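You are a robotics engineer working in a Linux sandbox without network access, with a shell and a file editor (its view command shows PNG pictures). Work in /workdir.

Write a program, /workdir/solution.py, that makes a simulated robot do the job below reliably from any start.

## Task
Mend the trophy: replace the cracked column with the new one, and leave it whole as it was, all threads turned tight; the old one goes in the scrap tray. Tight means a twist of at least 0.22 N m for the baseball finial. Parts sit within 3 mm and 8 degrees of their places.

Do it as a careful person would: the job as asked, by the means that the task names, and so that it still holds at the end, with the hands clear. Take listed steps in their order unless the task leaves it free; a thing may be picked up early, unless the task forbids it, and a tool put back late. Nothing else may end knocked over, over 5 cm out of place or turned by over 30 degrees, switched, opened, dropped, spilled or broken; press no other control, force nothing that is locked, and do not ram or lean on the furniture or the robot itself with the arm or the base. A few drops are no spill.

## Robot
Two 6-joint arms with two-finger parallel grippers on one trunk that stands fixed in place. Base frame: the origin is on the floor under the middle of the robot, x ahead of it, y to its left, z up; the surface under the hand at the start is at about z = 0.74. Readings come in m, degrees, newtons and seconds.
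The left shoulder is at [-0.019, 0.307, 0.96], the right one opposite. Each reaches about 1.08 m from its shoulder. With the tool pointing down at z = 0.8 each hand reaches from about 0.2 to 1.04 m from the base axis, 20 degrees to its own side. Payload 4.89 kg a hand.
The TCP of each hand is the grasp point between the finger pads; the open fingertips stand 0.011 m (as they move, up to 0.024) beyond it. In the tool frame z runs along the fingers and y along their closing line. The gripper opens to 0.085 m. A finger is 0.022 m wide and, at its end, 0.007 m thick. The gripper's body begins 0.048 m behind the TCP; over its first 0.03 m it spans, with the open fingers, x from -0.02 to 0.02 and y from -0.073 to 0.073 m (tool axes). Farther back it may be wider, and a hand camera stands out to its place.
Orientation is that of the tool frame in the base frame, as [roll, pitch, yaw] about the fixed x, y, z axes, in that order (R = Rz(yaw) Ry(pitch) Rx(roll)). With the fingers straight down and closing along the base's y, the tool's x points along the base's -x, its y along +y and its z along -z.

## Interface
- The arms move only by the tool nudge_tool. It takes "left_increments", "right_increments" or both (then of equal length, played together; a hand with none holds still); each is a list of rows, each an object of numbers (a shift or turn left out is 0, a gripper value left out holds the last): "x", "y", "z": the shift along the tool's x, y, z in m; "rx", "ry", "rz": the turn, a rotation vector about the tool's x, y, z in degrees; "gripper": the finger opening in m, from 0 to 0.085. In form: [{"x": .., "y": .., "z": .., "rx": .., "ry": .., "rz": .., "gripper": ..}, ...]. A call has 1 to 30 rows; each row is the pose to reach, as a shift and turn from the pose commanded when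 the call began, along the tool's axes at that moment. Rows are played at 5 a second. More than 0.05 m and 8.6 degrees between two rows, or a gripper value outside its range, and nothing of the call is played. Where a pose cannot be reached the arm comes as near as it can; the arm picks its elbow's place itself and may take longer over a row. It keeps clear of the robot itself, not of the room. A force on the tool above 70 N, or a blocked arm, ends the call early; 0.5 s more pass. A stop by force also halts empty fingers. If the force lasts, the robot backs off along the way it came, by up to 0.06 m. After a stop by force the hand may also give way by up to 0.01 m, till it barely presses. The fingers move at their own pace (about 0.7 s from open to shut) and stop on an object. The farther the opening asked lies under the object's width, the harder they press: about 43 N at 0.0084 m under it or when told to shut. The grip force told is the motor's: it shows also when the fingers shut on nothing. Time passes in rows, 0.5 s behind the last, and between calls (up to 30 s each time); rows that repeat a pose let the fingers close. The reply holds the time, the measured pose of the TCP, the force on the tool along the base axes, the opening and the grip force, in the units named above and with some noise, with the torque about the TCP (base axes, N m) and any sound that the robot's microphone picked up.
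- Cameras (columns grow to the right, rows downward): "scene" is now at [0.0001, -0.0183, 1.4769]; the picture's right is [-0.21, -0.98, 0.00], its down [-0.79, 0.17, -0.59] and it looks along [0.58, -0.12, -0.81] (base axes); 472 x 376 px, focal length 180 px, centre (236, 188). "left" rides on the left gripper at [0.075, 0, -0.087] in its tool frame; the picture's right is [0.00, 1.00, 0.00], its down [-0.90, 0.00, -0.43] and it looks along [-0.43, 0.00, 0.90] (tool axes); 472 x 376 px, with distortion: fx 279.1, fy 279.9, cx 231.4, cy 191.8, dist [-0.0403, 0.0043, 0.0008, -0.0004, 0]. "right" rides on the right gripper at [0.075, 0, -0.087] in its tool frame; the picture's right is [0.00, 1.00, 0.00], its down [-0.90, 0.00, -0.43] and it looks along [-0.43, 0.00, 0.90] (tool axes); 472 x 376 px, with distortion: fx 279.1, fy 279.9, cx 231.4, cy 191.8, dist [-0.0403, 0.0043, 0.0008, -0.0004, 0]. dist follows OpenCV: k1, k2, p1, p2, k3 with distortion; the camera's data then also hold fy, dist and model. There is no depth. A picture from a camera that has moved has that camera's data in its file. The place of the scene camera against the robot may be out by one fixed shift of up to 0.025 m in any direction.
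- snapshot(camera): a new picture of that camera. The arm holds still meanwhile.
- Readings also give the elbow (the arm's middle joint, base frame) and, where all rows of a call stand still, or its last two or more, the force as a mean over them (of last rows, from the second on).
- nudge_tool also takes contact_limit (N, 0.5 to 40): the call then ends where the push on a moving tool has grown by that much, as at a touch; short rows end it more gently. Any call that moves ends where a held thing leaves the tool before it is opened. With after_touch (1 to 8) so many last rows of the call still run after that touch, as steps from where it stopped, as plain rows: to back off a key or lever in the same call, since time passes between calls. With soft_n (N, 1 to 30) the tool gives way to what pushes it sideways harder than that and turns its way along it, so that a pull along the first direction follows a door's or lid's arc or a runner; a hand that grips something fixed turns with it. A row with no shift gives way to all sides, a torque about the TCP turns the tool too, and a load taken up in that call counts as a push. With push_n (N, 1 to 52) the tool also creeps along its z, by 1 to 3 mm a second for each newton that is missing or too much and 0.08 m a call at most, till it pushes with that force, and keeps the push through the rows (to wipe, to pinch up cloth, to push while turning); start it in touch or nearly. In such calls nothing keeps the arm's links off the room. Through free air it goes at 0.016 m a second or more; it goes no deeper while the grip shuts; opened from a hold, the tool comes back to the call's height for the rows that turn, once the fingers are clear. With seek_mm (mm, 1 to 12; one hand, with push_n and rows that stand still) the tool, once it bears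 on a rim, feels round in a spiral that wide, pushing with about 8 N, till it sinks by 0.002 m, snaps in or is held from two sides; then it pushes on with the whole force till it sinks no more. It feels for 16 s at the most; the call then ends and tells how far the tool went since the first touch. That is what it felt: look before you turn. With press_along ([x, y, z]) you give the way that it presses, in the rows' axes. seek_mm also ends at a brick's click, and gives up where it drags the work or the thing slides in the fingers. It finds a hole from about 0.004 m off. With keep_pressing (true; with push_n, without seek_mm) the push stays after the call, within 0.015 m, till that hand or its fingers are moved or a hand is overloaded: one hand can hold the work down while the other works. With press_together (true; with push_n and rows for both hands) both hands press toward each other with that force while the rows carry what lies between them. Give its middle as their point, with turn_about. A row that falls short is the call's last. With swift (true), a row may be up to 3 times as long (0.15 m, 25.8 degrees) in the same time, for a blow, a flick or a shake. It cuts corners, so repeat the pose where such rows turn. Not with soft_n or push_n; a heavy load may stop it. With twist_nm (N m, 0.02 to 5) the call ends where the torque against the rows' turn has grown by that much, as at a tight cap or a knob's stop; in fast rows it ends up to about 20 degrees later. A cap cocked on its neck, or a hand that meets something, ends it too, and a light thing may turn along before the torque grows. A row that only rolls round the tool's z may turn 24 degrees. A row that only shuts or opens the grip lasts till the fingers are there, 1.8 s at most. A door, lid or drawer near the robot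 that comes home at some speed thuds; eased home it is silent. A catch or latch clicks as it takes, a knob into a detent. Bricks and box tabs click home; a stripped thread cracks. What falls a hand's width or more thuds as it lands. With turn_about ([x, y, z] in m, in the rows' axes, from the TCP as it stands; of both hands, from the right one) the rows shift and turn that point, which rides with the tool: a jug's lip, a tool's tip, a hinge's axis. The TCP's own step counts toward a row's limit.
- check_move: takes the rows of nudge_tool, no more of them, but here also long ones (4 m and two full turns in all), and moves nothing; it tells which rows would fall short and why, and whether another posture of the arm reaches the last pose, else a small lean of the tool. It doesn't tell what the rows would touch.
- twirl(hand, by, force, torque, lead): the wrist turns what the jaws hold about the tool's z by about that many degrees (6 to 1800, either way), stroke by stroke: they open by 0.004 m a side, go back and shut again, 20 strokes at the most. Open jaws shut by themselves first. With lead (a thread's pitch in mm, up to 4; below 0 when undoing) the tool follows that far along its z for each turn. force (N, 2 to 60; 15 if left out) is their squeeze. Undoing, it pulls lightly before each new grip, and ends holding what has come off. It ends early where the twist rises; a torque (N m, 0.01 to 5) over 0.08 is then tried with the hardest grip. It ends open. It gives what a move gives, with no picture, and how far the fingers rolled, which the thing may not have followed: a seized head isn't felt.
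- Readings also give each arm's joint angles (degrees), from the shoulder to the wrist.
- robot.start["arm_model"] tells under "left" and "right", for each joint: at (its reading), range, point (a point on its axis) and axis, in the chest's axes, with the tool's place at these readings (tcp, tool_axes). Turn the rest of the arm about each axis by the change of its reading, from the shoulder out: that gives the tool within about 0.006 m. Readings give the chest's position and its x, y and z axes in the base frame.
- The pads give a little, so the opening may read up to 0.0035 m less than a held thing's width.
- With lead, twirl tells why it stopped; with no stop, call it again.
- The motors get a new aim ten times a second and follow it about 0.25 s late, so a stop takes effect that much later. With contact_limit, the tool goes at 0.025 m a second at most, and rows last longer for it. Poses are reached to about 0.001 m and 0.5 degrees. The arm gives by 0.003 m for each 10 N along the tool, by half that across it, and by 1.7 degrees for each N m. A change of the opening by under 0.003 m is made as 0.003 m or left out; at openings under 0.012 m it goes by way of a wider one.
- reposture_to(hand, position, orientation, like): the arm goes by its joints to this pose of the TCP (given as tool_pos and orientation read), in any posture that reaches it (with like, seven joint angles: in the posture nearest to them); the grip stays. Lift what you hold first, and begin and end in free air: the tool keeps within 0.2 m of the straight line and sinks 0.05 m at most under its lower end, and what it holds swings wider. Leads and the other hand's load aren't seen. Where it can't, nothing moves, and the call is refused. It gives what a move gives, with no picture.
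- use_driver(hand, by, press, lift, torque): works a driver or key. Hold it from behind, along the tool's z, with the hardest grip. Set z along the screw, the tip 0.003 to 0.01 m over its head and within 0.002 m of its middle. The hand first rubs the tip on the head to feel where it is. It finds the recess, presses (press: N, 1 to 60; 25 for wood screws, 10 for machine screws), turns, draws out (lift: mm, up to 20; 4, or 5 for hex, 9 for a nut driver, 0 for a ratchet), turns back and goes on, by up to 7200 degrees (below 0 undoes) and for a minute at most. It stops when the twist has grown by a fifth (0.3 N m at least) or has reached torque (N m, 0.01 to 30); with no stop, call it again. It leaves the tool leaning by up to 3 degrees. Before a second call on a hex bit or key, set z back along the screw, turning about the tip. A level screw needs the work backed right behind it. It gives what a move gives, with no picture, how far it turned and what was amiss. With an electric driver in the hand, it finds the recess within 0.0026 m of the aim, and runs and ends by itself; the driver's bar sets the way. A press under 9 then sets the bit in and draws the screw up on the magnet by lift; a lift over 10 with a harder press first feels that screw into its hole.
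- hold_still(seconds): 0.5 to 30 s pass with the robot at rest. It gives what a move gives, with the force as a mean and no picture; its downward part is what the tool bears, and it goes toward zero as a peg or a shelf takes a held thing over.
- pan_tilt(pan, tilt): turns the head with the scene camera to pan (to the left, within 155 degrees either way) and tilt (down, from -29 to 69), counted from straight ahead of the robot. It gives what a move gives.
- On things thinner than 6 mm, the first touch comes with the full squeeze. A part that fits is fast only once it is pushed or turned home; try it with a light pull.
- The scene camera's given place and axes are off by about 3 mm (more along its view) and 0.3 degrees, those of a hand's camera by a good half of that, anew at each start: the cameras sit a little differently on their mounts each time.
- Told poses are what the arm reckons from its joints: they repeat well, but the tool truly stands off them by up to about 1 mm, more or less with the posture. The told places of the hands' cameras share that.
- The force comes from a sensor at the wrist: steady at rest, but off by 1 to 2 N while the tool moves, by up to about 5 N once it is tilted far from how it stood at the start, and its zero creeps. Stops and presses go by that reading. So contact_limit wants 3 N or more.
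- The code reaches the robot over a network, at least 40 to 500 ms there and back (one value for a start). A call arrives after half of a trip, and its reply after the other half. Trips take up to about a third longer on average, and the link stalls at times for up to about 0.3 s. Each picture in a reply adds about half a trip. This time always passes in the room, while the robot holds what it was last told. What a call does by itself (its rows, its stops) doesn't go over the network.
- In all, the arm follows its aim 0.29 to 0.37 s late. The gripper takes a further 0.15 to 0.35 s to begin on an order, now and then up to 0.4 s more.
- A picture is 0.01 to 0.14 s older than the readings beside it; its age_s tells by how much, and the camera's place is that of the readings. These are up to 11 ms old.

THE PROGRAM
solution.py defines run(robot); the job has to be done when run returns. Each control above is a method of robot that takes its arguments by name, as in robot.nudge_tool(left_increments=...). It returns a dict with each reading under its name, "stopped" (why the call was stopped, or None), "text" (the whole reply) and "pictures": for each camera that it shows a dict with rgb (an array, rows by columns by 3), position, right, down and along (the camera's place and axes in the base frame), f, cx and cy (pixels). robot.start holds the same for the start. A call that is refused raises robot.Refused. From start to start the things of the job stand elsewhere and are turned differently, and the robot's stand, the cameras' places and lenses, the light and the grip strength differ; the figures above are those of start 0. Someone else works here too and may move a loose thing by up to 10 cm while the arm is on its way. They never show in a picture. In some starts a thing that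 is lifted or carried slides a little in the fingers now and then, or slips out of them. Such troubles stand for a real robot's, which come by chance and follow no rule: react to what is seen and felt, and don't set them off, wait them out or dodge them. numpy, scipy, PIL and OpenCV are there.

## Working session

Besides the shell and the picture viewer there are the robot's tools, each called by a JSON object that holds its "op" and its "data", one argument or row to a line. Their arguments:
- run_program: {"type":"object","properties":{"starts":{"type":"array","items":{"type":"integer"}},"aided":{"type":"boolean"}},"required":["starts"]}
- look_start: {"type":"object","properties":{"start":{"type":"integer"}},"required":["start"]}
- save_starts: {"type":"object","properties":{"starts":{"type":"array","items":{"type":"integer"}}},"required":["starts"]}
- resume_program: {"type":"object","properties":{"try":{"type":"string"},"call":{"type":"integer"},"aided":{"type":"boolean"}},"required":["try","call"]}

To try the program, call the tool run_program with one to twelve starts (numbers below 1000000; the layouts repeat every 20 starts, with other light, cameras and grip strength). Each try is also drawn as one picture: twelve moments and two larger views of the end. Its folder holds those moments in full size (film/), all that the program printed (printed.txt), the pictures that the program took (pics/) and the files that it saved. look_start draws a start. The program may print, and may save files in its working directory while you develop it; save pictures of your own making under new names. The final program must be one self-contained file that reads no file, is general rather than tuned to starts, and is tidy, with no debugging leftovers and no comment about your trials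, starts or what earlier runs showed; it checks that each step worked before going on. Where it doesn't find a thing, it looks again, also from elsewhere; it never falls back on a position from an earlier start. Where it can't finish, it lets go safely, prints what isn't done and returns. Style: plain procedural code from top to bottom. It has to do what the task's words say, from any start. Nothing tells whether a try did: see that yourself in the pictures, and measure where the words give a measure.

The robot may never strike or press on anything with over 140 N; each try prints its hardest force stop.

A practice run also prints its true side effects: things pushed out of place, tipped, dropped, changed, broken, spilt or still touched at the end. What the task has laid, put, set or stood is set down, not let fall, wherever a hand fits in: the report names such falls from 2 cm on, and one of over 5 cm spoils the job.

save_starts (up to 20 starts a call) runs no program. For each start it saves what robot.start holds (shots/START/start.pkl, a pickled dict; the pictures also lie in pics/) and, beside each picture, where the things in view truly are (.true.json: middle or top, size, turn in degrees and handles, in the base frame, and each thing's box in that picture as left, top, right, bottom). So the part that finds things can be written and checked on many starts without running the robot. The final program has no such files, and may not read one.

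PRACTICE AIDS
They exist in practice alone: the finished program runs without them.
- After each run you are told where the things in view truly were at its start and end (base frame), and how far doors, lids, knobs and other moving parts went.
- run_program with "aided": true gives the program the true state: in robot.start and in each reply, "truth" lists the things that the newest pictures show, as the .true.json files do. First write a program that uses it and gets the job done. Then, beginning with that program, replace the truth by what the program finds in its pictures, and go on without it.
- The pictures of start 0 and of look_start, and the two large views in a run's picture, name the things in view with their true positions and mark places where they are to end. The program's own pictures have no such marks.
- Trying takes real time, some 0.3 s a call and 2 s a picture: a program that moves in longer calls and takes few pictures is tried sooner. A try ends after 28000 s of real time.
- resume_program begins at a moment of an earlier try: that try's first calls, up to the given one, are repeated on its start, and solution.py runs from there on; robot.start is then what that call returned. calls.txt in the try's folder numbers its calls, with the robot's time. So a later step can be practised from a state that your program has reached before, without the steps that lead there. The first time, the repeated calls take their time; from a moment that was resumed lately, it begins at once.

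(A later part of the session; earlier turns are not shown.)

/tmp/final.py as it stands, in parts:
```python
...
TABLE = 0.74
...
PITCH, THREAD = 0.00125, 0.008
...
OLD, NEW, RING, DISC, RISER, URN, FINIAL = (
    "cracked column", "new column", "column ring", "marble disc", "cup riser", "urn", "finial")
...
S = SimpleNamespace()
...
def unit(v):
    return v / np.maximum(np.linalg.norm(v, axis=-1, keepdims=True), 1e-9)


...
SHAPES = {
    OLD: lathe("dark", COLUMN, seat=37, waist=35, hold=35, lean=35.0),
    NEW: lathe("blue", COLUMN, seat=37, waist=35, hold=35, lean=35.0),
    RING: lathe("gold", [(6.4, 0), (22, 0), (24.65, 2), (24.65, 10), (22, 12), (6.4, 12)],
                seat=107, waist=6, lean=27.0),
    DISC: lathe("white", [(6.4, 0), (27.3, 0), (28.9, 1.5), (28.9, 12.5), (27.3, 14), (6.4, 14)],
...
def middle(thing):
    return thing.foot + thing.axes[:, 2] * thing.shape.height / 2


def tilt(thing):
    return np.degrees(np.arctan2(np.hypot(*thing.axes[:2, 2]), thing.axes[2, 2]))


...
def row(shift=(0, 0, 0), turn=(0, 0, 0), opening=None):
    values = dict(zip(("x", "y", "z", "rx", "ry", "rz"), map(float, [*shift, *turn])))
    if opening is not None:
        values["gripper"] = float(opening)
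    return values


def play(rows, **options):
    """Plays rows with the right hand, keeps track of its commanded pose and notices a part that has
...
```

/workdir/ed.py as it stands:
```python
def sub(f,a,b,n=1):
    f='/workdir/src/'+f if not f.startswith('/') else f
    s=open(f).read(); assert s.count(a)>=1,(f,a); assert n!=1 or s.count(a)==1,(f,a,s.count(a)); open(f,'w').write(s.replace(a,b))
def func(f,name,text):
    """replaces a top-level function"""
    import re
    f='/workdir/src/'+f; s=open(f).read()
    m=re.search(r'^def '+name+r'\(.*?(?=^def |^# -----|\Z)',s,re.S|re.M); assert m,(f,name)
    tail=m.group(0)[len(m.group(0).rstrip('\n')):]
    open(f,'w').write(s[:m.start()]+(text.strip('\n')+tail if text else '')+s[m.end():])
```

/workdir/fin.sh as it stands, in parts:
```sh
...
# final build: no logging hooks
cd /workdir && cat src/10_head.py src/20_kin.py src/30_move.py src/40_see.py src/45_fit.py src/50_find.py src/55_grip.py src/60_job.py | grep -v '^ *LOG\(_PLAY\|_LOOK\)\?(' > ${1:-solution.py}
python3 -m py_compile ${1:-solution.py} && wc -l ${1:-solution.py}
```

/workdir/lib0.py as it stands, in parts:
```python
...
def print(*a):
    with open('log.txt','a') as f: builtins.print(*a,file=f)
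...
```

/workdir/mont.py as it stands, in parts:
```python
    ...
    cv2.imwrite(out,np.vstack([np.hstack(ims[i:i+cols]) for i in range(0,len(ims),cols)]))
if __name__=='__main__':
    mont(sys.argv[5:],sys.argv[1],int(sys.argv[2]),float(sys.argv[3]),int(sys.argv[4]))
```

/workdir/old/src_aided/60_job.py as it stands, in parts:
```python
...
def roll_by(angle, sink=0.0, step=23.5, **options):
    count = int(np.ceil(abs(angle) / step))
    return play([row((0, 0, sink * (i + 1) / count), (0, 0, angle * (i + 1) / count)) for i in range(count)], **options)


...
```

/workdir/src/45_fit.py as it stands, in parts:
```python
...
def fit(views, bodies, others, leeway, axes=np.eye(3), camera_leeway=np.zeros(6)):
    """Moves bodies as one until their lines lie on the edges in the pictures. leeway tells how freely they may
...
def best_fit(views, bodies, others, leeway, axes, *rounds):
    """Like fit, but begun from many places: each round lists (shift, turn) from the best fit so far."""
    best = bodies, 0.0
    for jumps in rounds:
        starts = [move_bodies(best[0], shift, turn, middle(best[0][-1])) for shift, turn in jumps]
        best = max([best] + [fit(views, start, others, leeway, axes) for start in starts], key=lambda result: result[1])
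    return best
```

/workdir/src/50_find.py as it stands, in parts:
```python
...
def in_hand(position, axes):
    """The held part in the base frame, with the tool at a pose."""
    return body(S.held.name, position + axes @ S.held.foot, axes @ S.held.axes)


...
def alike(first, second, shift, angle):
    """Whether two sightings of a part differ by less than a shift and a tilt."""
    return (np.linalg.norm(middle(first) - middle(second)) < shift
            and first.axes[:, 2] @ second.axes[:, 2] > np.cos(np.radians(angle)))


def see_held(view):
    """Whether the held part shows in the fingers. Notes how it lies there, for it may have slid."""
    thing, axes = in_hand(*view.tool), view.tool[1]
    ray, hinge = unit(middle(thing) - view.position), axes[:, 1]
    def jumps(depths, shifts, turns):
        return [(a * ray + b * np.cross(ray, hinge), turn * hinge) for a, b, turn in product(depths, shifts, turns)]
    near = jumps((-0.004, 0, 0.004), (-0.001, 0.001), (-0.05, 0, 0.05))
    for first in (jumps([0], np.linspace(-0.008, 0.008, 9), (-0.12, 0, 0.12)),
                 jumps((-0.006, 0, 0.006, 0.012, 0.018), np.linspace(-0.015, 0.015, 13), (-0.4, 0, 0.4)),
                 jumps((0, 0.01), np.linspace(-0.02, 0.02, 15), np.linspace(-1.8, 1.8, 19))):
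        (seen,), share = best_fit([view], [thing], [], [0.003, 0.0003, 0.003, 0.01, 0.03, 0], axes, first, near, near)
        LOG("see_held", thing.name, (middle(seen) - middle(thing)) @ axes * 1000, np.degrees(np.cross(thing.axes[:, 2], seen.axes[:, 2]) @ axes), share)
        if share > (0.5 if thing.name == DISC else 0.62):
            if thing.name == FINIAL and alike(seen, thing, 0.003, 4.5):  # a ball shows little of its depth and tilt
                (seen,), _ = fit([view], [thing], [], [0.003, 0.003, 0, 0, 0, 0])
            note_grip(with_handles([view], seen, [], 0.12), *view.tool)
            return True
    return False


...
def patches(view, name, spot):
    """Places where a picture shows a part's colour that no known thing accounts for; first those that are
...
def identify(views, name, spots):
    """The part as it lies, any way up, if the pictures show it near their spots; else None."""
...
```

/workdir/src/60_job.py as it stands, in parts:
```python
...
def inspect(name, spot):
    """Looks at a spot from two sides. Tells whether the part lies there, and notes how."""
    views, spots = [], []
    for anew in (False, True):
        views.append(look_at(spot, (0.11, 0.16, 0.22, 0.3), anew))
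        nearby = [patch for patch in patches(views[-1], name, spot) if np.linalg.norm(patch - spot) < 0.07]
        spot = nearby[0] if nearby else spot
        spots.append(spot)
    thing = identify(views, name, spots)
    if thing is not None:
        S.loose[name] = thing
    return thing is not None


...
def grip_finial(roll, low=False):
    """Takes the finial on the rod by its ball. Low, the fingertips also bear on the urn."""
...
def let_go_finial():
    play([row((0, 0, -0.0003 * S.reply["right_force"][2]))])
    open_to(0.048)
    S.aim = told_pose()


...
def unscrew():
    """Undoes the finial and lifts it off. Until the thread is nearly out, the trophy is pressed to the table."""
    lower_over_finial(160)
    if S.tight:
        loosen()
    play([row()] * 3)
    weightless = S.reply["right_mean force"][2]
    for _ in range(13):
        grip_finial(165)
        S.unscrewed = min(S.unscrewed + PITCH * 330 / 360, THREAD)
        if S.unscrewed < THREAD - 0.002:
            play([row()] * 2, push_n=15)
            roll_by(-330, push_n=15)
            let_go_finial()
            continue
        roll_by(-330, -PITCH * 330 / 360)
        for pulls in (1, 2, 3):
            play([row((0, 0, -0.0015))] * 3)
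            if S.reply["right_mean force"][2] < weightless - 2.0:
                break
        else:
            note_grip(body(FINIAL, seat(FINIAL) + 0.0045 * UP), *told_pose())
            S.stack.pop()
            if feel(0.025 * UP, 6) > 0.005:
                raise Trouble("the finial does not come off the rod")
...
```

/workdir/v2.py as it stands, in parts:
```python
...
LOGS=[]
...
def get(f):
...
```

```bash
cd /workdir; cat > q3.py <<'E'
from v2 import *
fs=sorted(glob.glob('runs/01[4-9]_*/*_right_finial.pkl')+glob.glob('runs/02[0-6]_*/*_right_finial.pkl'))
fs=[f for f in fs if 'check_trophy' in f and 'bring_over' in f or 'take_up' in f or 'set_down' in f or 'start_thread' in f]
print(len(fs))
for f in fs:
    try: v=get(f)
    except Exception as e: continue
    thing,axes=in_hand(*v.tool),v.tool[1]
    ray, hinge = unit(middle(thing) - v.position), axes[:, 1]
    def jumps(depths, shifts, turns):
        return [(a * ray + b * np.cross(ray, hinge), turn * hinge) for a, b, turn in product(depths, shifts, turns)]
    near = jumps((-0.004, 0, 0.004), (-0.001, 0.001), (-0.05, 0, 0.05))
    first=jumps([0], np.linspace(-0.008, 0.008, 9), (-0.12, 0, 0.12))
    (seen,), share = best_fit([v], [thing], [], [0.003, 0.0003, 0.003, 0.01, 0.03, 0], axes, first, near, near)
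    (con,), sc = fit([v], [thing], [], [0.003, 0.003, 0, 0, 0, 0])
    ang=np.degrees(np.cross(thing.axes[:,2],seen.axes[:,2])@hinge); d=np.linalg.norm(middle(seen)-middle(thing))*1000
    t=v.T.get(FINIAL)
    if abs(ang)>3 or d>3 or (t and abs(t['tilt']-tilt(thing))>2): print(f[5:-17],'free ang %.1f d %.1f share %.2f | con %.2f | tilt prior %.1f seen %.1f true %s'%(ang,d,share,sc,tilt(thing),tilt(seen),t and t['tilt']))
E
time python3 q3.py
```

```text
286
014_start20/079_bring_over_rod.check_trophy free ang 4.5 d 2.8 share 0.83 | con 0.73 | tilt prior 0.1 seen 4.5 true 1
014_start20/080_start_thread.bring_over_rod free ang -3.1 d 2.5 share 0.81 | con 0.69 | tilt prior 0.0 seen 3.0 true 3
014_start20/081_start_thread.bring_over_rod free ang 3.7 d 3.0 share 0.81 | con 0.74 | tilt prior 0.1 seen 3.7 true 0
014_start20/082_start_thread.bring_over_rod free ang 0.1 d 0.2 share 0.79 | con 0.78 | tilt prior 0.3 seen 0.6 true 4
014_start21/072_bring_over_rod.check_trophy free ang 5.9 d 3.8 share 0.79 | con 0.65 | tilt prior 0.2 seen 5.7 true 2
014_start21/073_start_thread.bring_over_rod free ang -3.3 d 3.0 share 0.77 | con 0.71 | tilt prior 0.3 seen 3.8 true 3
014_start21/074_start_thread.bring_over_rod free ang 5.6 d 4.1 share 0.77 | con 0.71 | tilt prior 0.1 seen 5.6 true 1
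014_start21/075_start_thread.bring_over_rod free ang -4.4 d 3.2 share 0.76 | con 0.70 | tilt prior 0.3 seen 4.7 true 4
014_start21/082_bring_over_rod.check_trophy free ang 3.7 d 2.5 share 0.82 | con 0.75 | tilt prior 0.3 seen 3.4 true 1
014_start32/089_fetch.take_up free ang 10.0 d 2.0 share 0.90 | con 0.78 | tilt prior 80.7 seen 70.8 true 81
014_start32/123_bring_over_rod.check_trophy free ang 1.5 d 3.7 share 0.80 | con 0.42 | tilt prior 0.3 seen 1.9 true 3
014_start32/124_start_thread.bring_over_rod free ang -3.2 d 2.2 share 0.82 | con 0.76 | tilt prior 0.1 seen 3.1 true 2
014_start33/102_fetch.take_up free ang 3.0 d 2.9 share 0.86 | con 0.81 | tilt prior 0.1 seen 3.1 true 0
014_start33/103_bring_over_rod.check_trophy free ang 4.5 d 2.6 share 0.82 | con 0.79 | tilt prior 0.3 seen 4.8 true 1
014_start33/105_back_off.set_down free ang 4.9 d 4.0 share 0.87 | con 0.76 | tilt prior 0.3 seen 4.8 true 2
014_start33/120_start_thread.bring_over_rod free ang 1.9 d 1.1 share 0.85 | con 0.76 | tilt prior 0.2 seen 2.0 true 3
014_start33/127_bring_over_rod.check_trophy free ang 4.6 d 2.8 share 0.82 | con 0.80 | tilt prior 0.2 seen 4.8 true 1
014_start33/128_start_thread.bring_over_rod free ang 2.4 d 1.7 share 0.81 | con 0.72 | tilt prior 0.3 seen 2.7 true 3
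014_start33/129_back_off.set_down free ang 2.0 d 1.7 share 0.89 | con 0.78 | tilt prior 0.1 seen 2.2 true 3
014_start34/098_bring_over_rod.check_trophy free ang 4.1 d 2.7 share 0.86 | con 0.81 | tilt prior 0.1 seen 4.0 true 1
014_start34/099_start_thread.bring_over_rod free ang 0.9 d 0.6 share 0.79 | con 0.75 | tilt prior 0.1 seen 1.0 true 3
014_start35/086_bring_over_rod.check_trophy free ang 5.7 d 3.0 share 0.82 | con 0.77 | tilt prior 0.2 seen 5.7 true 2
014_start35/087_start_thread.bring_over_rod free ang 0.4 d 0.5 share 0.79 | con 0.79 | tilt prior 0.3 seen 0.5 true 3
014_start36/081_bring_over_rod.check_trophy free ang 4.0 d 3.0 share 0.81 | con 0.75 | tilt prior 0.4 seen 4.0 true 1
014_start36/082_start_thread.bring_over_rod free ang 1.3 d 1.2 share 0.77 | con 0.74 | tilt prior 0.2 seen 1.1 true 3
014_start38/079_start_thread.bring_over_rod free ang -0.0 d 0.4 share 0.79 | con 0.80 | tilt prior 0.2 seen 0.4 true 4
014_start39/085_fetch.take_up free ang -2.4 d 3.0 share 0.91 | con 0.88 | tilt prior 81.0 seen 83.4 true 82
014_start39/096_fetch.take_up free ang 3.2 d 2.2 share 0.82 | con 0.74 | tilt prior 0.5 seen 3.2 true 0
014_start39/097_bring_over_rod.check_trophy free ang -3.4 d 3.4 share 0.77 | con 0.69 | tilt prior 0.2 seen 3.6 true 3
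014_start39/098_start_thread.bring_over_rod free ang -3.2 d 2.9 share 0.78 | con 0.74 | tilt prior 0.3 seen 3.3 true 3
017_start20/111_start_thread.bring_over_rod free ang 3.5 d 1.9 share 0.79 | con 0.80 | tilt prior 0.3 seen 3.6 true 1
017_start27/010_clear_away.set_down free ang 3.7 d 2.1 share 0.83 | con 0.78 | tilt prior 0.2 seen 3.6 true 0
017_start27/072_bring_over_rod.check_trophy free ang 3.5 d 1.2 share 0.79 | con 0.70 | tilt prior 0.1 seen 3.5 true 1
017_start32/010_clear_away.set_down free ang -4.9 d 3.9 share 0.40 | con 0.31 | tilt prior 0.1 seen 5.0 true 23
017_start32/011_back_off.set_down free ang -14.5 d 8.9 share 0.49 | con 0.23 | tilt prior 0.3 seen 14.9 true 23
017_start32/012_back_off.set_down free ang -16.6 d 15.3 share 0.86 | con 0.27 | tilt prior 0.3 seen 16.6 true 22
017_start38/072_bring_over_rod.check_trophy free ang 5.3 d 3.5 share 0.84 | con 0.73 | tilt prior 0.3 seen 5.6 true 0
017_start38/073_start_thread.bring_over_rod free ang -0.2 d 0.3 share 0.84 | con 0.83 | tilt prior 0.2 seen 0.2 true 5
017_start40/072_bring_over_rod.check_trophy free ang 5.3 d 2.7 share 0.84 | con 0.69 | tilt prior 0.3 seen 5.0 true 0
017_start40/073_start_thread.bring_over_rod free ang -0.1 d 0.1 share 0.88 | con 0.87 | tilt prior 0.1 seen 0.1 true 5
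017_start41/072_bring_over_rod.check_trophy free ang 5.6 d 2.2 share 0.77 | con 0.57 | tilt prior 0.1 seen 5.7 true 1
017_start41/073_start_thread.bring_over_rod free ang 0.5 d 0.2 share 0.79 | con 0.72 | tilt prior 0.5 seen 0.7 true 5
017_start44/095_start_thread.bring_over_rod free ang 4.0 d 2.5 share 0.80 | con 0.69 | tilt prior 0.3 seen 4.3 true 0
017_start44/106_bring_over_rod.check_trophy free ang -1.8 d 4.0 share 0.82 | con 0.45 | tilt prior 0.2 seen 2.0 true 2
017_start44/117_fetch.take_up free ang -0.9 d 10.7 share 0.74 | con 0.27 | tilt prior 0.1 seen 1.4 true 19
017_start44/118_bring_over_rod.check_trophy free ang 0.3 d 0.8 share 0.75 | con 0.63 | tilt prior 0.2 seen 0.8 true 20
017_start44/119_start_thread.bring_over_rod free ang -13.8 d 1.3 share 0.79 | con 0.70 | tilt prior 0.2 seen 13.9 true 20
017_start44/120_start_thread.bring_over_rod free ang -6.7 d 3.4 share 0.79 | con 0.72 | tilt prior 0.1 seen 6.8 true 34
017_start44/121_start_thread.bring_over_rod free ang 6.6 d 3.0 share 0.84 | con 0.76 | tilt prior 0.1 seen 6.5 true 41
017_start44/122_back_off.set_down free ang -2.7 d 0.6 share 0.90 | con 0.84 | tilt prior 0.2 seen 2.5 true 35
017_start44/139_bring_over_rod.check_trophy free ang 0.4 d 4.3 share 0.79 | con 0.45 | tilt prior 0.2 seen 0.5 true 2
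017_start44/165_fetch.set_down free ang 7.4 d 1.1 share 0.89 | con 0.77 | tilt prior 0.3 seen 7.6 true 1
017_start47/092_start_thread.bring_over_rod free ang 4.3 d 2.2 share 0.77 | con 0.72 | tilt prior 0.2 seen 4.4 true 1
019_start48/072_bring_over_rod.check_trophy free ang 3.9 d 2.1 share 0.79 | con 0.73 | tilt prior 0.3 seen 3.7 true None
019_start48/073_start_thread.bring_over_rod free ang 4.5 d 2.2 share 0.77 | con 0.68 | tilt prior 0.3 seen 4.3 true None
019_start49/072_bring_over_rod.check_trophy free ang 3.1 d 1.3 share 0.80 | con 0.71 | tilt prior 0.3 seen 3.2 true None
019_start49/073_start_thread.bring_over_rod free ang 3.1 d 1.4 share 0.81 | con 0.71 | tilt prior 0.1 seen 3.3 true None
019_start53/073_start_thread.bring_over_rod free ang 3.7 d 1.9 share 0.80 | con 0.84 | tilt prior 0.4 seen 4.1 true None
019_start54/079_start_thread.bring_over_rod free ang 4.6 d 2.3 share 0.80 | con 0.74 | tilt prior 0.3 seen 4.9 true None
019_start56/080_start_thread.bring_over_rod free ang 3.3 d 1.6 share 0.83 | con 0.77 | tilt prior 0.1 seen 3.3 true None
024_start203/011_clear_away.set_down free ang 2.3 d 3.5 share 0.88 | con 0.46 | tilt prior 0.1 seen 2.4 true 2
026_start404/030_bring_over_rod.check_trophy free ang -7.7 d 0.6 share 0.72 | con 0.62 | tilt prior 0.7 seen 7.5 true 11
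026_start404/031_back_off.set_down free ang -5.0 d 9.6 share 0.66 | con 0.47 | tilt prior 0.1 seen 5.0 true 15
026_start406/019_fetch.set_down free ang 6.6 d 0.9 share 0.85 | con 0.81 | tilt prior 0.2 seen 6.4 true 4
026_start406/024_bring_over_rod.check_trophy free ang 5.8 d 3.1 share 0.82 | con 0.67 | tilt prior 0.2 seen 5.9 true 0
026_start406/025_start_thread.bring_over_rod free ang 0.4 d 0.1 share 0.80 | con 0.79 | tilt prior 0.4 seen 0.1 true 6
026_start406/035_fetch.take_up free ang 10.7 d 1.0 share 0.92 | con 0.87 | tilt prior 82.9 seen 72.2 true 82
026_start406/036_fetch.set_down free ang 0.4 d 0.1 share 0.94 | con 0.88 | tilt prior 0.1 seen 0.4 true 10
026_start406/042_start_thread.bring_over_rod free ang 4.5 d 2.1 share 0.82 | con 0.79 | tilt prior 0.2 seen 4.4 true 0
026_start406/052_fetch.take_up free ang 5.1 d 1.9 share 0.94 | con 0.77 | tilt prior 80.4 seen 75.2 true 81
026_start406/053_fetch.set_down free ang -0.2 d 0.2 share 0.91 | con 0.89 | tilt prior 0.1 seen 0.3 true 6
026_start411/018_clear_away.set_down free ang 4.3 d 2.0 share 0.88 | con 0.82 | tilt prior 0.2 seen 4.5 true 0
026_start419/023_bring_over_rod.check_trophy free ang 4.0 d 2.0 share 0.83 | con 0.72 | tilt prior 0.2 seen 3.9 true 1
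026_start419/024_start_thread.bring_over_rod free ang 4.6 d 2.1 share 0.81 | con 0.72 | tilt prior 0.2 seen 4.5 true 1
026_start419/025_start_thread.bring_over_rod free ang -1.0 d 0.5 share 0.87 | con 0.81 | tilt prior 0.3 seen 0.8 true 4
026_start419/035_fetch.take_up free ang -1.0 d 3.0 share 0.90 | con 0.68 | tilt prior 81.9 seen 82.9 true 82
026_start419/064_fetch.take_up free ang 6.8 d 1.5 share 0.89 | con 0.75 | tilt prior 80.8 seen 74.0 true 80
026_start419/065_fetch.set_down free ang 4.9 d 1.8 share 0.92 | con 0.85 | tilt prior 1.3 seen 5.0 true 10
real	3m33.621s
user	3m32.320s
sys	0m0.256s
```

```bash
cd /workdir; sed -n 214,253p runs/026_start406/log.txt | cut -c1-250 | grep -v "^route"
```

```text
      | stopped in row 3 (right hand): the force on the tool changed by as much as was asked; the commanded pose now lies on the row's line, as far along as the tool got
probe [0.0, 0.0, 0.0] [-0.4, 0.1, -4.8]
  play 279.3 mount.start_thread 30 {'x': -0.0066, 'y': -0.0025, 'z': 0.0007, 'rx': -13.0908, 'ry': 1.5287, 'rz': -127.3205} {'push_n': 5, 'twist_nm': 0.25} | [0.4464, -0.0787, 0.9905] [-46.0, 5.8, 0.7] F [0.4, -0.7, 5.4] T [0.11, 0.02, 0.04] w 0.0338
      = finial [0.447, -0.08, 0.98] y-30.0 t6
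  play 282.3 mount.start_thread 11 {'x': -0.0034, 'y': 0.0043, 'z': 0.0004, 'rx': 8.89, 'ry': -1.1502, 'rz': 87.5422} {'push_n': 5, 'twist_nm': 0.25} | [0.4512, -0.0786, 0.9903] [-134.1, 5.6, 0.7] F [-0.4, -1.9, 4.8] T [0.09, -0.08, 0.04] w 0.0338 j7
      = finial [0.45, -0.08, 0.98] y-118.0 t6
finial turned 0.0051
  play 283.4 start_thread.let_go_finial 1 {'z': -0.0014}  | [0.4513, -0.0787, 0.9903] [-134.1, 5.7, 0.6] F [-0.3, -0.5, 0.2] T [0.06, -0.11, 0.02] w 0.0338 j7 161.6 err [-0.4, -0.5, -1.6] 
  play 285.0 let_go_finial.open_to 1 {'gripper': 0.048}  | [0.4513, -0.0787, 0.9903] [-134.1, 5.7, 0.7] F [-0.41, -0.54, -0.02] T [0.04, -0.07, 0.02] w 0.0482 j7 161.6 err [-0.4, -0.5, -1.6] 
      = finial [0.449, -0.081, 0.979] y-118.0 t0
  play 286.4 start_thread.shift_by 3 {'x': -0.0045, 'y': 0.0005, 'z': -0.0448}  | [0.4509, -0.0787, 1.0352] [-134.1, 5.7, 0.7] F [-0.5, -0.6, -0.4] T [0.08, -0.08, -0.03] w 0.0482 j7 161.6 err [-0.4, 0.0, -0.1] 
  play 288.2 lower_over_finial.travel 1 {'x': -0.0029, 'y': 0.0002, 'z': 0.0056, 'rx': 0.6909, 'ry': 5.701, 'rz': -0.137, 'gripper': 0.06}  | [0.4488, -0.081, 1.03] [-134.2, 0.3, 0.1] F [0.2, -0.3, 0.3] T [0.05, 0.03, 0.0] w 0.0605 j7 160.3 err [-0.3
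LOOK 026_lower_over_finial.check_trophy_right_none real 1305 cpu 25
see_trophy [-0.6804, 0.2254] 45.2 0.7741000056266785 1.4262
  play 289.8 trim.shift_by 1 {'x': -0.0004, 'y': -0.0003}  | [0.4488, -0.0809, 1.03] [-134.2, 0.3, 0.1] F [0.0, -0.5, 0.3] T [0.07, 0.01, -0.01] w 0.0605 j7 160.3 err [0.4, 0.3, 0.0] 
  play 292.9 feel.shift_by 11 {'x': -0.0003, 'y': -0.0001, 'z': 0.0413} {'contact_limit': 6} | [0.4488, -0.0811, 0.9886] [-134.2, 0.3, 0.1] F [0.2, 0.1, 0.5] T [-0.02, 0.03, 0.0] w 0.0605 j7 160.3 err [0.7, 0.4, -0.1] 
  play 294.3 mend.unscrew 3 {}  | [0.4487, -0.0811, 0.9887] [-134.2, 0.3, 0.1] F [0.08, -0.24, 0.44] T [0.02, 0.0, 0.0] w 0.0605 j7 160.3 err [0.6, 0.4, -0.0] 
  play 295.3 grip_finial.roll_by 1 {'rz': 4.7}  | [0.4487, -0.0812, 0.9887] [-138.7, 0.3, 0.1] F [-0.1, -0.3, -0.1] T [0.04, -0.01, -0.01] w 0.0605 j7 164.8 err [0.6, 0.3, -0.0] 
  play 297.2 grip_finial.close_to 2 {'gripper': 0.0234}  | [0.4489, -0.0813, 0.9888] [-138.7, 0.3, 0.1] F [0.51, -0.89, 0.43] T [0.06, 0.04, -0.02] w 0.0338 j7 164.8 err [0.6, 0.1, 0.1] 
  play 301.0 unscrew.roll_by 15 {'z': -0.0011, 'rz': -330.0}  | [0.4482, -0.0799, 0.9883] [-168.7, -0.0, -0.5] F [-0.9, 2.8, -0.7] T [0.34, 0.11, -0.04] w 0.0346 j7 -165.4 err [-0.1, 1.4, -1.6] 
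      = base [0.449, -0.078, 0.85] y136.0 t1; column ring [0.449, -0.078, 0.854] y130.0 t1; disc [0.448, -0.078, 0.867] y130.0 t1; riser [0.448, -0.079, 0.887] y130.0 t1; urn [0.448, -0.079, 0.924] y132.0 t1; finial [0.447, -0.08, 0.98] y154.0 t1; cr
  play 302.4 mend.unscrew 3 {'z': -0.0015}  | [0.4483, -0.0807, 0.9913] [-168.9, -0.2, 0.1] F [0.21, 0.29, -0.03] T [-0.01, 0.02, -0.01] w 0.0346 j7 -165.0 err [-0.0, 0.6, -0.1] 
      = base [0.451, -0.076, 0.849] y136.0 t0; column ring [0.451, -0.075, 0.853] y130.0 t0; disc [0.451, -0.075, 0.866] y130.0 t0; riser [0.451, -0.075, 0.886] y130.0 t0; urn [0.451, -0.076, 0.923] y132.0 t0; finial [0.448, -0.081, 0.983] y154.0 t2;
  play 303.9 mend.unscrew 3 {'z': -0.0015}  | [0.4484, -0.0808, 0.9921] [-168.9, -0.1, 0.1] F [-0.08, -0.25, -0.88] T [0.03, -0.01, -0.02] w 0.0346 j7 -165.0 err [0.1, 0.5, -0.8] 
      = finial [0.448, -0.081, 0.984] y154.0 t2
  play 305.3 mend.unscrew 3 {'z': -0.0015}  | [0.4482, -0.0808, 0.9941] [-168.9, -0.1, 0.1] F [0.04, -0.33, -1.15] T [0.02, -0.02, -0.02] w 0.0346 j7 -165.0 err [-0.1, 0.5, -0.3] 
      = finial [0.448, -0.081, 0.985] y154.0 t2
  play 307.5 feel.shift_by 7 {'z': -0.025} {'contact_limit': 6} | [0.4484, -0.0806, 1.019] [-168.9, -0.1, 0.1] F [0.5, 0.0, -0.7] T [0.0, 0.06, -0.01] w 0.0346 j7 -165.0 err [0.1, 0.7, -0.4] 
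      = finial [0.448, -0.081, 1.01] y154.0 t2
LOOK 027_mend.unscrew_right_finial real 1439 cpu 25
see_trophy [2.4, 5.7] 45.1 0.6919000148773193 1.2761
  play 314.0 mend.travel 24 {'x': 0.1659, 'y': -0.0936, 'z': 0.1667, 'rx': -41.9924, 'ry': 49.256, 'rz': 73.294}  | [0.5929, 0.0428, 0.8523] [110.0, -59.9, -0.3] F [-1.6, -2.8, 0.4] T [0.33, -0.1, 0.33] w 0.0346 j7 -46.4 err [0.4, 0.7, 0.5] 
      = finial [0.595, 0.036, 0.847] y52.0 t61
  play 315.4 mend.open_to 1 {'gripper': 0.0618}  | [0.5928, 0.0428, 0.8523] [109.9, -60.0, -0.2] F [-1.91, -2.55, 0.9] T [0.31, -0.14, 0.38] w 0.0616 j7 -46.3 err [0.1, 0.4, 0.3] 
      = finial [0.534, 0.158, 0.756] y-158.0 t82
TRIAL 1
LOOK 028__run_code.mend_right_none real 1473 cpu 26
STEP regroup finial
```

```bash
cd /workdir; grep -n "= .*base" runs/026_start406/log.txt | head -12 | cut -c1-200; grep -n "^see_trophy\|^calibrate" runs/026_start406/log.txt | head -12; grep -n "= .*base" runs/026_start419/log.txt | head -12 | cut -c1-200;  grep -n "^see_trophy\|^calibrate" runs/026_start419/log.txt | head -12
```

```text
4:      = base [0.449, -0.081, 0.849] y-135.0 t0; new column [0.43, -0.262, 0.775] y-63.0 t0; column ring [0.449, -0.081, 0.853] y-135.0 t0; disc [0.449, -0.081, 0.866] y-135.0 t0; riser [0.449, -0.08
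235:      = base [0.449, -0.078, 0.85] y136.0 t1; column ring [0.449, -0.078, 0.854] y130.0 t1; disc [0.448, -0.078, 0.867] y130.0 t1; riser [0.448, -0.079, 0.887] y130.0 t1; urn [0.448, -0.079, 0.924
237:      = base [0.451, -0.076, 0.849] y136.0 t0; column ring [0.451, -0.075, 0.853] y130.0 t0; disc [0.451, -0.075, 0.866] y130.0 t0; riser [0.451, -0.075, 0.886] y130.0 t0; urn [0.451, -0.076, 0.92
338:      = base [0.451, -0.075, 0.849] y136.0 t0; finial [0.451, -0.075, 0.979] y-172.0 t0
461:      = base [0.451, -0.076, 0.849] y136.0 t0; riser [0.451, -0.076, 0.886] y130.0 t0; finial [0.451, -0.076, 0.979] y5.0 t0
690:      = base [0.45, -0.076, 0.849] y136.0 t0; finial [0.45, -0.076, 0.979] y-116.0 t0; cracked column [0.45, -0.076, 0.812] y135.0 t0
17:calibrate [0.4, -0.1, 44.6] 0.7914999723434448 [0.1, -0.4, 1.2, -3.4, 1.2, 0.4]
33:see_trophy [0.025, -0.0773] 44.8 0.8348000049591064 1.4415
114:see_trophy [-0.3713, 0.3541] 45.0 0.7639999985694885 1.4953
131:see_trophy [-0.1895, -0.0855] 44.6 0.7864000201225281 1.4778
201:see_trophy [0.7044, -0.283] 44.7 0.7770000100135803 1.3514
228:see_trophy [-0.6804, 0.2254] 45.2 0.7741000056266785 1.4262
245:see_trophy [2.4, 5.7] 45.1 0.6919000148773193 1.2761
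259:see_trophy [-0.1707, -0.4383] 45.2 0.7792999744415283 1.3642
327:see_trophy [0.0545, 0.1591] 45.2 0.7156000137329102 1.1495
353:see_trophy [-0.0268, 0.4522] 45.1 0.7213000059127808 1.3159
369:see_trophy [0.2626, -0.1438] 45.5 0.667900025844574 1.3119
384:see_trophy [-0.0624, -0.2351] 45.6 0.7727000117301941 1.3975
4:      = base [0.476, -0.239, 0.849] y-86.0 t0; new column [0.433, -0.485, 0.775] y-95.0 t0; column ring [0.476, -0.239, 0.853] y-86.0 t0; disc [0.476, -0.239, 0.866] y-86.0 t0; riser [0.476, -0.239,
98:      = base [0.476, -0.239, 0.849] y-85.0 t0; finial [0.476, -0.239, 0.978] y130.0 t0
216:      = base [0.477, -0.239, 0.849] y-85.0 t0; column ring [0.477, -0.239, 0.853] y-85.0 t0; disc [0.477, -0.239, 0.866] y-85.0 t0; riser [0.477, -0.239, 0.886] y-85.0 t0; urn [0.477, -0.239, 0.92
238:      = base [0.479, -0.237, 0.85] y144.0 t0; column ring [0.478, -0.238, 0.853] y137.0 t0; disc [0.478, -0.238, 0.866] y137.0 t0; riser [0.478, -0.238, 0.886] y137.0 t0; urn [0.478, -0.238, 0.923
240:      = base [0.479, -0.237, 0.849] y144.0 t0; column ring [0.478, -0.237, 0.853] y137.0 t0; disc [0.478, -0.237, 0.866] y137.0 t0; riser [0.478, -0.237, 0.886] y137.0 t0; urn [0.479, -0.237, 0.92
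467:      = base [0.473, -0.259, 0.849] y125.0 t0; column ring [0.473, -0.259, 0.853] y62.0 t0; disc [0.473, -0.259, 0.866] y69.0 t0; riser [0.473, -0.259, 0.886] y63.0 t0; urn [0.473, -0.259, 0.923] 
16:calibrate [0.5, -0.2, -85.1] 0.7854999899864197 [0.7, 1.0, -2.6, -3.8, -0.3, -0.2]
32:see_trophy [-0.2815, -0.1349] -84.8 0.7574999928474426 1.4183
116:see_trophy [0.0695, 0.4118] -84.4 0.7400000095367432 1.5116
131:see_trophy [-0.2669, -0.3905] -86.2 0.8080000281333923 1.3339
199:see_trophy [0.455, 0.0466] -84.4 0.8025000095367432 1.3373
232:see_trophy [0.3057, 0.1825] -84.5 0.6833000183105469 1.3763
248:see_trophy [1.6633, 1.9339] -84.3 0.6794000267982483 1.2889
265:see_trophy [-0.4135, -0.7901] -84.2 0.7455999851226807 1.3111
333:see_trophy [0.4103, 0.6073] -84.2 0.7605999708175659 1.175
359:see_trophy [0.0857, 0.5718] -84.0 0.7351999878883362 1.2534
377:see_trophy [0.0393, -0.0005] -84.0 0.6603000164031982 1.2618
395:see_trophy [0.0146, -0.4249] -84.1 0.756600022315979 1.2588
```

```bash
cd /workdir; cp -r src old/src_026; python3 - <<'E'
from ed import *
sub('50_find.py','''            if thing.name == FINIAL and alike(seen, thing, 0.003, 4.5):  # a ball shows little of its depth and tilt
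                (seen,), _ = fit([view], [thing], [], [0.003, 0.003, 0, 0, 0, 0])
''','''            if thing.name == FINIAL and alike(seen, thing, 0.0045, 6.5):  # a ball shows little of its depth and tilt
                (unmoved,), share = fit([view], [thing], [], [0.003, 0.003, 0, 0, 0, 0])
                seen = unmoved if share > 0.55 else seen
''')
sub('60_job.py','''    for _ in range(13):
        grip_finial(165)
        S.unscrewed = min(S.unscrewed + PITCH * 330 / 360, THREAD)
        if S.unscrewed < THREAD - 0.002:
            play([row()] * 2, push_n=15)
            roll_by(-330, push_n=15)
            let_go_finial()
            continue
        roll_by(-330, -PITCH * 330 / 360)
''','''    for stroke in range(13):
        grip_finial(165)
        angle = 330 if stroke or S.unscrewed < THREAD - 0.002 else 5  # on the rod's very tip it may just lift off
        S.unscrewed = min(S.unscrewed + PITCH * angle / 360, THREAD)
        if S.unscrewed < THREAD - 0.002:
            play([row()] * 2, push_n=15)
            roll_by(-angle, push_n=15)
            let_go_finial()
            continue
        roll_by(-angle, -PITCH * angle / 360)
''')
E
for r in 401 415 412 417 402; do echo == $r; cat runs/026_start$r/printed.txt | head -20; done; cat h18.py
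```

```text
== 401
TEST column ring
trial 0 leaflet 0.11 -60 ([0.574, -0.235, 0.746], 180)
  back on after 71 s
trial 1 base 0.13 0 ([0.355, -0.067, 0.777], 180)
Mishap: the column ring was not found.
Mishap: the column ring was not found.
Mishap: the column ring was not found.
Stopped: the column ring was not found. Not done: mounting the cracked column, mounting the column ring, the last tightening and check.
== 415
TEST cup riser
trial 0 leaflet 0.09 -60 ([0.719, -0.269, 0.753], 0)
Mishap: the cup riser slipped out of the fingers.
  back on after 119 s
trial 1 base 0.08 -60 ([0.557, -0.195, 0.788], 105)
Mishap: the cup riser was not found.
Mishap: the cup riser was not found.
Mishap: the cup riser was not found.
Stopped: the cup riser was not found. Not done: mounting the cracked column, mounting the column ring, mounting the marble disc, mounting the cup riser, the last tightening and check.
== 412
TEST cup riser
trial 0 tray 0.08 40 ([0.472, 0.09, 0.757], 0)
Mishap: the cup riser was not found.
Mishap: the cup riser was not found.
Mishap: the cup riser was not found.
Stopped: the cup riser was not found. Not done: mounting the cracked column, mounting the column ring, mounting the marble disc, mounting the cup riser, the last tightening and check.
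== 417
TEST finial
setup the finial slipped out of the fingers
trial 0 base 0.11 0 ([0.851, -0.41, 0.758], 83)
Mishap: the finial was not found.
Mishap: the finial was not found.
Mishap: the finial was not found.
Stopped: the finial was not found. Not done: mounting the cracked column, mounting the column ring, mounting the marble disc, mounting the cup riser, mounting the urn, mounting the finial, the last tightening and check.
== 402
TEST marble disc
trial 0 leaflet 0.13 0 ([0.593, -0.115, 0.747], 180)
  back on after 58 s
trial 1 leaflet 0.14 40 None
  back on after 60 s
trial 2 base 0.09 -60 ([0.486, 0.028, 0.798], 90)
Mishap: the marble disc was not found.
  back on after 411 s
trial 3 part 0.1 20 None
  back on after 200 s
trial 4 part 0.08 -40 ([0.334, -0.308, 0.747], 180)
  back on after 89 s
The trophy is mended, and the cracked column is in the scrap tray.
from v2 import *
def pics(d,pat,a=0,b=None): return sorted(glob.glob(f'runs/{d}/*{pat}*.pkl'))[a:b]
ims=[]
for d,pat,a,b in [('026_start405','inspect',2,4),('026_start401','inspect',4,8),('026_start415','inspect',6,8),('026_start412','inspect',2,4),('026_start417','search',1,3)]:
    for f in pics(d,pat,a,b):
        v=get(f); im=np.ascontiguousarray(v.rgb[...,::-1]); cv2.putText(im,d[-3:]+' '+os.path.basename(f)[:12],(5,25),0,0.7,(255,255,255),2); ims.append(im)
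sheet(ims,'my/a.png',4,0.9)
```

```bash
cd /workdir; cat > q4.py <<'E'
"""offline check of patches and identify on logged searches with truth"""
from v2 import *
from multiprocessing import Pool
def lost():
    return [n for n in [NEW,OLD,RING,DISC,RISER,URN,FINIAL] if n not in S.stack and n not in S.loose]
def target(v,name):
    p,a=v.tool; sh=SHAPES[name]
    c=[p+far*a[:,2] for far in (0.11,0.16,0.22,0.3)]
    return min(c,key=lambda q:min(abs(q[2]-TABLE-min(sh.height,sh.width)/2),abs(q[2]-TABLE-0.045)))
def job(fs):
    v1=get(fs[0]); v2=get(fs[1])
    if not lost(): return None
    name=lost()[0]; t=v2.T.get(name) or v1.T.get(name)
    spot=target(v1,name); spots=[]
    for v in (v1,v2):
        nearby=[p for p in patches(v,name,spot) if np.linalg.norm(p-spot)<0.07]
        spot=nearby[0] if nearby else spot; spots.append(spot)
    LOGS.clear(); t0=time.process_time()
    thing=identify([v1,v2],name,spots); dt=time.process_time()-t0
    L=[l for l in LOGS if l[0]=='identify']; info=' '.join('%.2f'%x for x in L[-1][5:]) if L else ''
    d=np.linalg.norm(np.array(t['centre'])-target(v1,name)) if t else 9
    err=np.linalg.norm(middle(thing)-t['centre']) if thing is not None and t else None
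    kind='FALSE' if thing is not None and (err is None or err>0.006) else 'ok' if thing is not None else 'MISS' if d<0.07 else 'none'
    return kind,'%s %-14s %-5s d %.3f true tilt %s err %s tilt %s | %s  %.0fs'%(fs[0][5:].split('_insp')[0],name,kind,d,t and t['tilt'],err and round(err*1000,1),thing and round(tilt(thing)),info,dt)
if __name__=='__main__':
    pairs=[]
    for d in sum([sorted(glob.glob('runs/'+p)) for p in sys.argv[1:]],[]):
        fs=sorted(glob.glob(d+'/*_inspect.*.pkl'))
        pairs+=[fs[i:i+2] for i in range(2,len(fs)-1,2)]
    print(len(pairs)); from collections import Counter; C=Counter()
    with Pool(2) as P:
        for r in P.imap(job,pairs):
            if r: C[r[0]]+=1; print(r[1],flush=True)
    print(C)
E
nproc; export OMP_NUM_THREADS=1 OPENBLAS_NUM_THREADS=1; time python3 q4.py '026_*' > my/q4_before.txt; grep -v " none " my/q4_before.txt
```

```text
2
Still running in the background as job /tmp/bash_jobs.1000/cae2530124ae (pid 6618).
```

```bash
cd /workdir; cat /tmp/bash_jobs.1000/cae2530124ae/rc 2>/dev/null; ps aux | grep q4.py | head -4; wc -l my/q4_before.txt; grep -v " none " my/q4_before.txt; diff -r old/src_026 src
```

```text
0
agent     6650  0.0  0.0   4320  2644 ?        S    17:17   0:00 grep q4.py
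128 my/q4_before.txt
126
026_start401/035 column ring    ok    d 0.017 true tilt 180 err 0.4 tilt 0 | 0.97 1.90 0.00  5s
026_start401/052 column ring    MISS  d 0.025 true tilt 180 err None tilt None | 0.66 1.16 0.00  7s
026_start401/067 column ring    MISS  d 0.025 true tilt 180 err None tilt None | 0.68 1.11 0.00  7s
026_start401/082 column ring    MISS  d 0.025 true tilt 180 err None tilt None | 0.65 1.13 0.00  7s
026_start402/033 marble disc    ok    d 0.002 true tilt 180 err 0.5 tilt 0 | 0.67 1.38 0.00  7s
026_start402/047 marble disc    FALSE d 9.000 true tilt None err None tilt 0 | 0.74 1.46 0.00  8s
026_start402/072 marble disc    MISS  d 0.018 true tilt 90 err None tilt None | 0.47 1.09 0.00  11s
026_start402/107 marble disc    MISS  d 0.019 true tilt 90 err None tilt None | 0.47 1.01 0.00  11s
026_start402/146 marble disc    FALSE d 9.000 true tilt None err None tilt 0 | 0.74 1.32 0.00  8s
026_start402/163 marble disc    ok    d 0.010 true tilt 180 err 0.3 tilt 0 | 0.69 1.33 0.00  7s
026_start404/025 finial         ok    d 0.012 true tilt 0 err 1.9 tilt 0 | 0.91 1.40 0.00  8s
026_start405/039 cracked column MISS  d 0.006 true tilt 90 err None tilt None | 0.88 1.22 0.22  5s
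026_start405/056 cracked column MISS  d 0.008 true tilt 90 err None tilt None | 0.88 1.17 0.21  7s
026_start405/073 cracked column MISS  d 0.007 true tilt 90 err None tilt None | 0.87 1.31 0.22  9s
026_start406/014 finial         ok    d 0.002 true tilt 81 err 0.7 tilt 81 | 0.90 1.76 0.00  9s
026_start406/031 finial         ok    d 0.005 true tilt 82 err 0.1 tilt 83 | 0.90 1.77 0.00  10s
026_start406/048 finial         ok    d 0.019 true tilt 81 err 0.9 tilt 80 | 0.89 1.71 0.00  9s
026_start406/066 finial         FALSE d 0.044 true tilt 141 err 7.9 tilt 18 | 0.61 1.14 0.00  10s
026_start406/072 finial         ok    d 0.031 true tilt 141 err 1.0 tilt 141 | 0.92 1.42 0.00  9s
026_start406/084 finial         ok    d 0.002 true tilt 78 err 0.0 tilt 78 | 0.87 1.74 0.00  9s
026_start406/101 finial         ok    d 0.004 true tilt 81 err 0.7 tilt 81 | 0.92 1.75 0.00  9s
026_start408/025 cup riser      ok    d 0.008 true tilt 105 err 0.5 tilt 106 | 0.87 1.71 0.00  10s
026_start408/054 cup riser      FALSE d 0.008 true tilt 105 err 8.2 tilt 112 | 0.67 1.08 0.00  11s
026_start408/058 cup riser      ok    d 0.011 true tilt 105 err 4.1 tilt 150 | 0.60 1.05 0.00  11s
026_start408/063 cup riser      ok    d 0.010 true tilt 105 err 0.7 tilt 105 | 0.83 1.18 0.00  10s
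026_start408/071 cup riser      ok    d 0.002 true tilt 0 err 0.6 tilt 0 | 0.88 1.71 0.00  10s
026_start408/085 cup riser      ok    d 0.014 true tilt 0 err 0.0 tilt 0 | 0.89 1.60 0.00  11s
026_start408/099 cup riser      ok    d 0.010 true tilt 0 err 0.6 tilt 0 | 0.86 1.64 0.00  10s
026_start408/118 cup riser      ok    d 0.009 true tilt 105 err 0.5 tilt 105 | 0.86 1.63 0.00  9s
026_start409/025 cup riser      ok    d 0.012 true tilt 0 err 1.0 tilt 0 | 0.91 1.44 0.00  10s
026_start409/040 cup riser      ok    d 0.003 true tilt 0 err 0.5 tilt 0 | 0.92 1.45 0.00  9s
026_start409/054 cup riser      ok    d 0.009 true tilt 105 err 0.9 tilt 105 | 0.90 1.62 0.00  9s
026_start409/064 cup riser      ok    d 0.005 true tilt 105 err 1.0 tilt 106 | 0.91 1.70 0.00  10s
026_start409/083 cup riser      ok    d 0.012 true tilt 105 err 1.2 tilt 105 | 0.84 1.15 0.00  10s
026_start409/102 cup riser      ok    d 0.003 true tilt 0 err 1.2 tilt 0 | 0.88 1.68 0.00  12s
026_start411/014 new column     ok    d 0.018 true tilt 0 err 0.9 tilt 0 | 0.82 1.41 0.41  8s
026_start411/037 marble disc    FALSE d 9.000 true tilt None err None tilt 0 | 0.82 1.44 0.00  8s
026_start411/059 marble disc    ok    d 0.003 true tilt 180 err 0.7 tilt 0 | 0.86 1.49 0.00  9s
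026_start411/088 marble disc    ok    d 0.008 true tilt 180 err 1.1 tilt 1 | 0.90 1.56 0.00  7s
026_start411/102 marble disc    ok    d 0.005 true tilt 0 err 0.3 tilt 0 | 0.75 1.55 0.00  8s
026_start411/131 marble disc    ok    d 0.046 true tilt 43 err 0.6 tilt 43 | 0.85 1.49 0.00  8s
026_start411/141 marble disc    ok    d 0.016 true tilt 0 err 1.5 tilt 1 | 0.82 1.59 0.00  8s
026_start411/154 marble disc    ok    d 0.007 true tilt 2 err 0.7 tilt 2 | 0.75 1.35 0.00  8s
026_start412/024 cup riser      MISS  d 0.008 true tilt 0 err None tilt None | 0.55 1.22 0.00  10s
026_start412/041 cup riser      MISS  d 0.007 true tilt 0 err None tilt None | 0.50 1.21 0.00  9s
026_start412/058 cup riser      MISS  d 0.008 true tilt 0 err None tilt None | 0.52 1.31 0.00  8s
026_start415/024 cup riser      ok    d 0.008 true tilt 0 err 0.7 tilt 0 | 0.88 1.60 0.00  8s
026_start415/030 cup riser      ok    d 0.002 true tilt 0 err 0.3 tilt 0 | 0.88 1.63 0.00  9s
026_start415/045 cup riser      MISS  d 0.038 true tilt 105 err None tilt None | 0.60 0.79 0.00  11s
026_start415/060 cup riser      MISS  d 0.035 true tilt 105 err None tilt None | 0.66 0.63 0.00  11s
026_start415/075 cup riser      MISS  d 0.035 true tilt 105 err None tilt None | 0.62 1.05 0.01  12s
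026_start419/013 finial         ok    d 0.003 true tilt 82 err 0.6 tilt 82 | 0.88 1.73 0.00  9s
026_start419/031 finial         ok    d 0.016 true tilt 82 err 0.9 tilt 82 | 0.92 1.78 0.00  9s
026_start419/060 finial         ok    d 0.006 true tilt 81 err 0.4 tilt 81 | 0.94 1.38 0.00  8s
026_start419/072 finial         ok    d 0.010 true tilt 77 err 3.5 tilt 55 | 0.80 1.20 0.00  7s
026_start419/084 finial         ok    d 0.007 true tilt 78 err 5.0 tilt 56 | 0.83 1.17 0.00  8s
026_start419/096 finial         ok    d 0.010 true tilt 79 err 3.5 tilt 53 | 0.84 1.20 0.00  8s
Counter({'none': 69, 'ok': 38, 'MISS': 14, 'FALSE': 5})
diff -r old/src_026/50_find.py src/50_find.py
108,109c108,110
<             if thing.name == FINIAL and alike(seen, thing, 0.003, 4.5):  # a ball shows little of its depth and tilt
<                 (seen,), _ = fit([view], [thing], [], [0.003, 0.003, 0, 0, 0, 0])
---
>             if thing.name == FINIAL and alike(seen, thing, 0.0045, 6.5):  # a ball shows little of its depth and tilt
>                 (unmoved,), share = fit([view], [thing], [], [0.003, 0.003, 0, 0, 0, 0])
>                 seen = unmoved if share > 0.55 else seen
diff -r old/src_026/60_job.py src/60_job.py
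381c381
<     for _ in range(13):
---
>     for stroke in range(13):
383c383,384
<         S.unscrewed = min(S.unscrewed + PITCH * 330 / 360, THREAD)
---
>         angle = 330 if stroke or S.unscrewed < THREAD - 0.002 else 5  # on the rod's very tip it may just lift off
>         S.unscrewed = min(S.unscrewed + PITCH * angle / 360, THREAD)
386c387
<             roll_by(-330, push_n=15)
---
>             roll_by(-angle, push_n=15)
389c390
<         roll_by(-330, -PITCH * 330 / 360)
---
>         roll_by(-angle, -PITCH * angle / 360)
```

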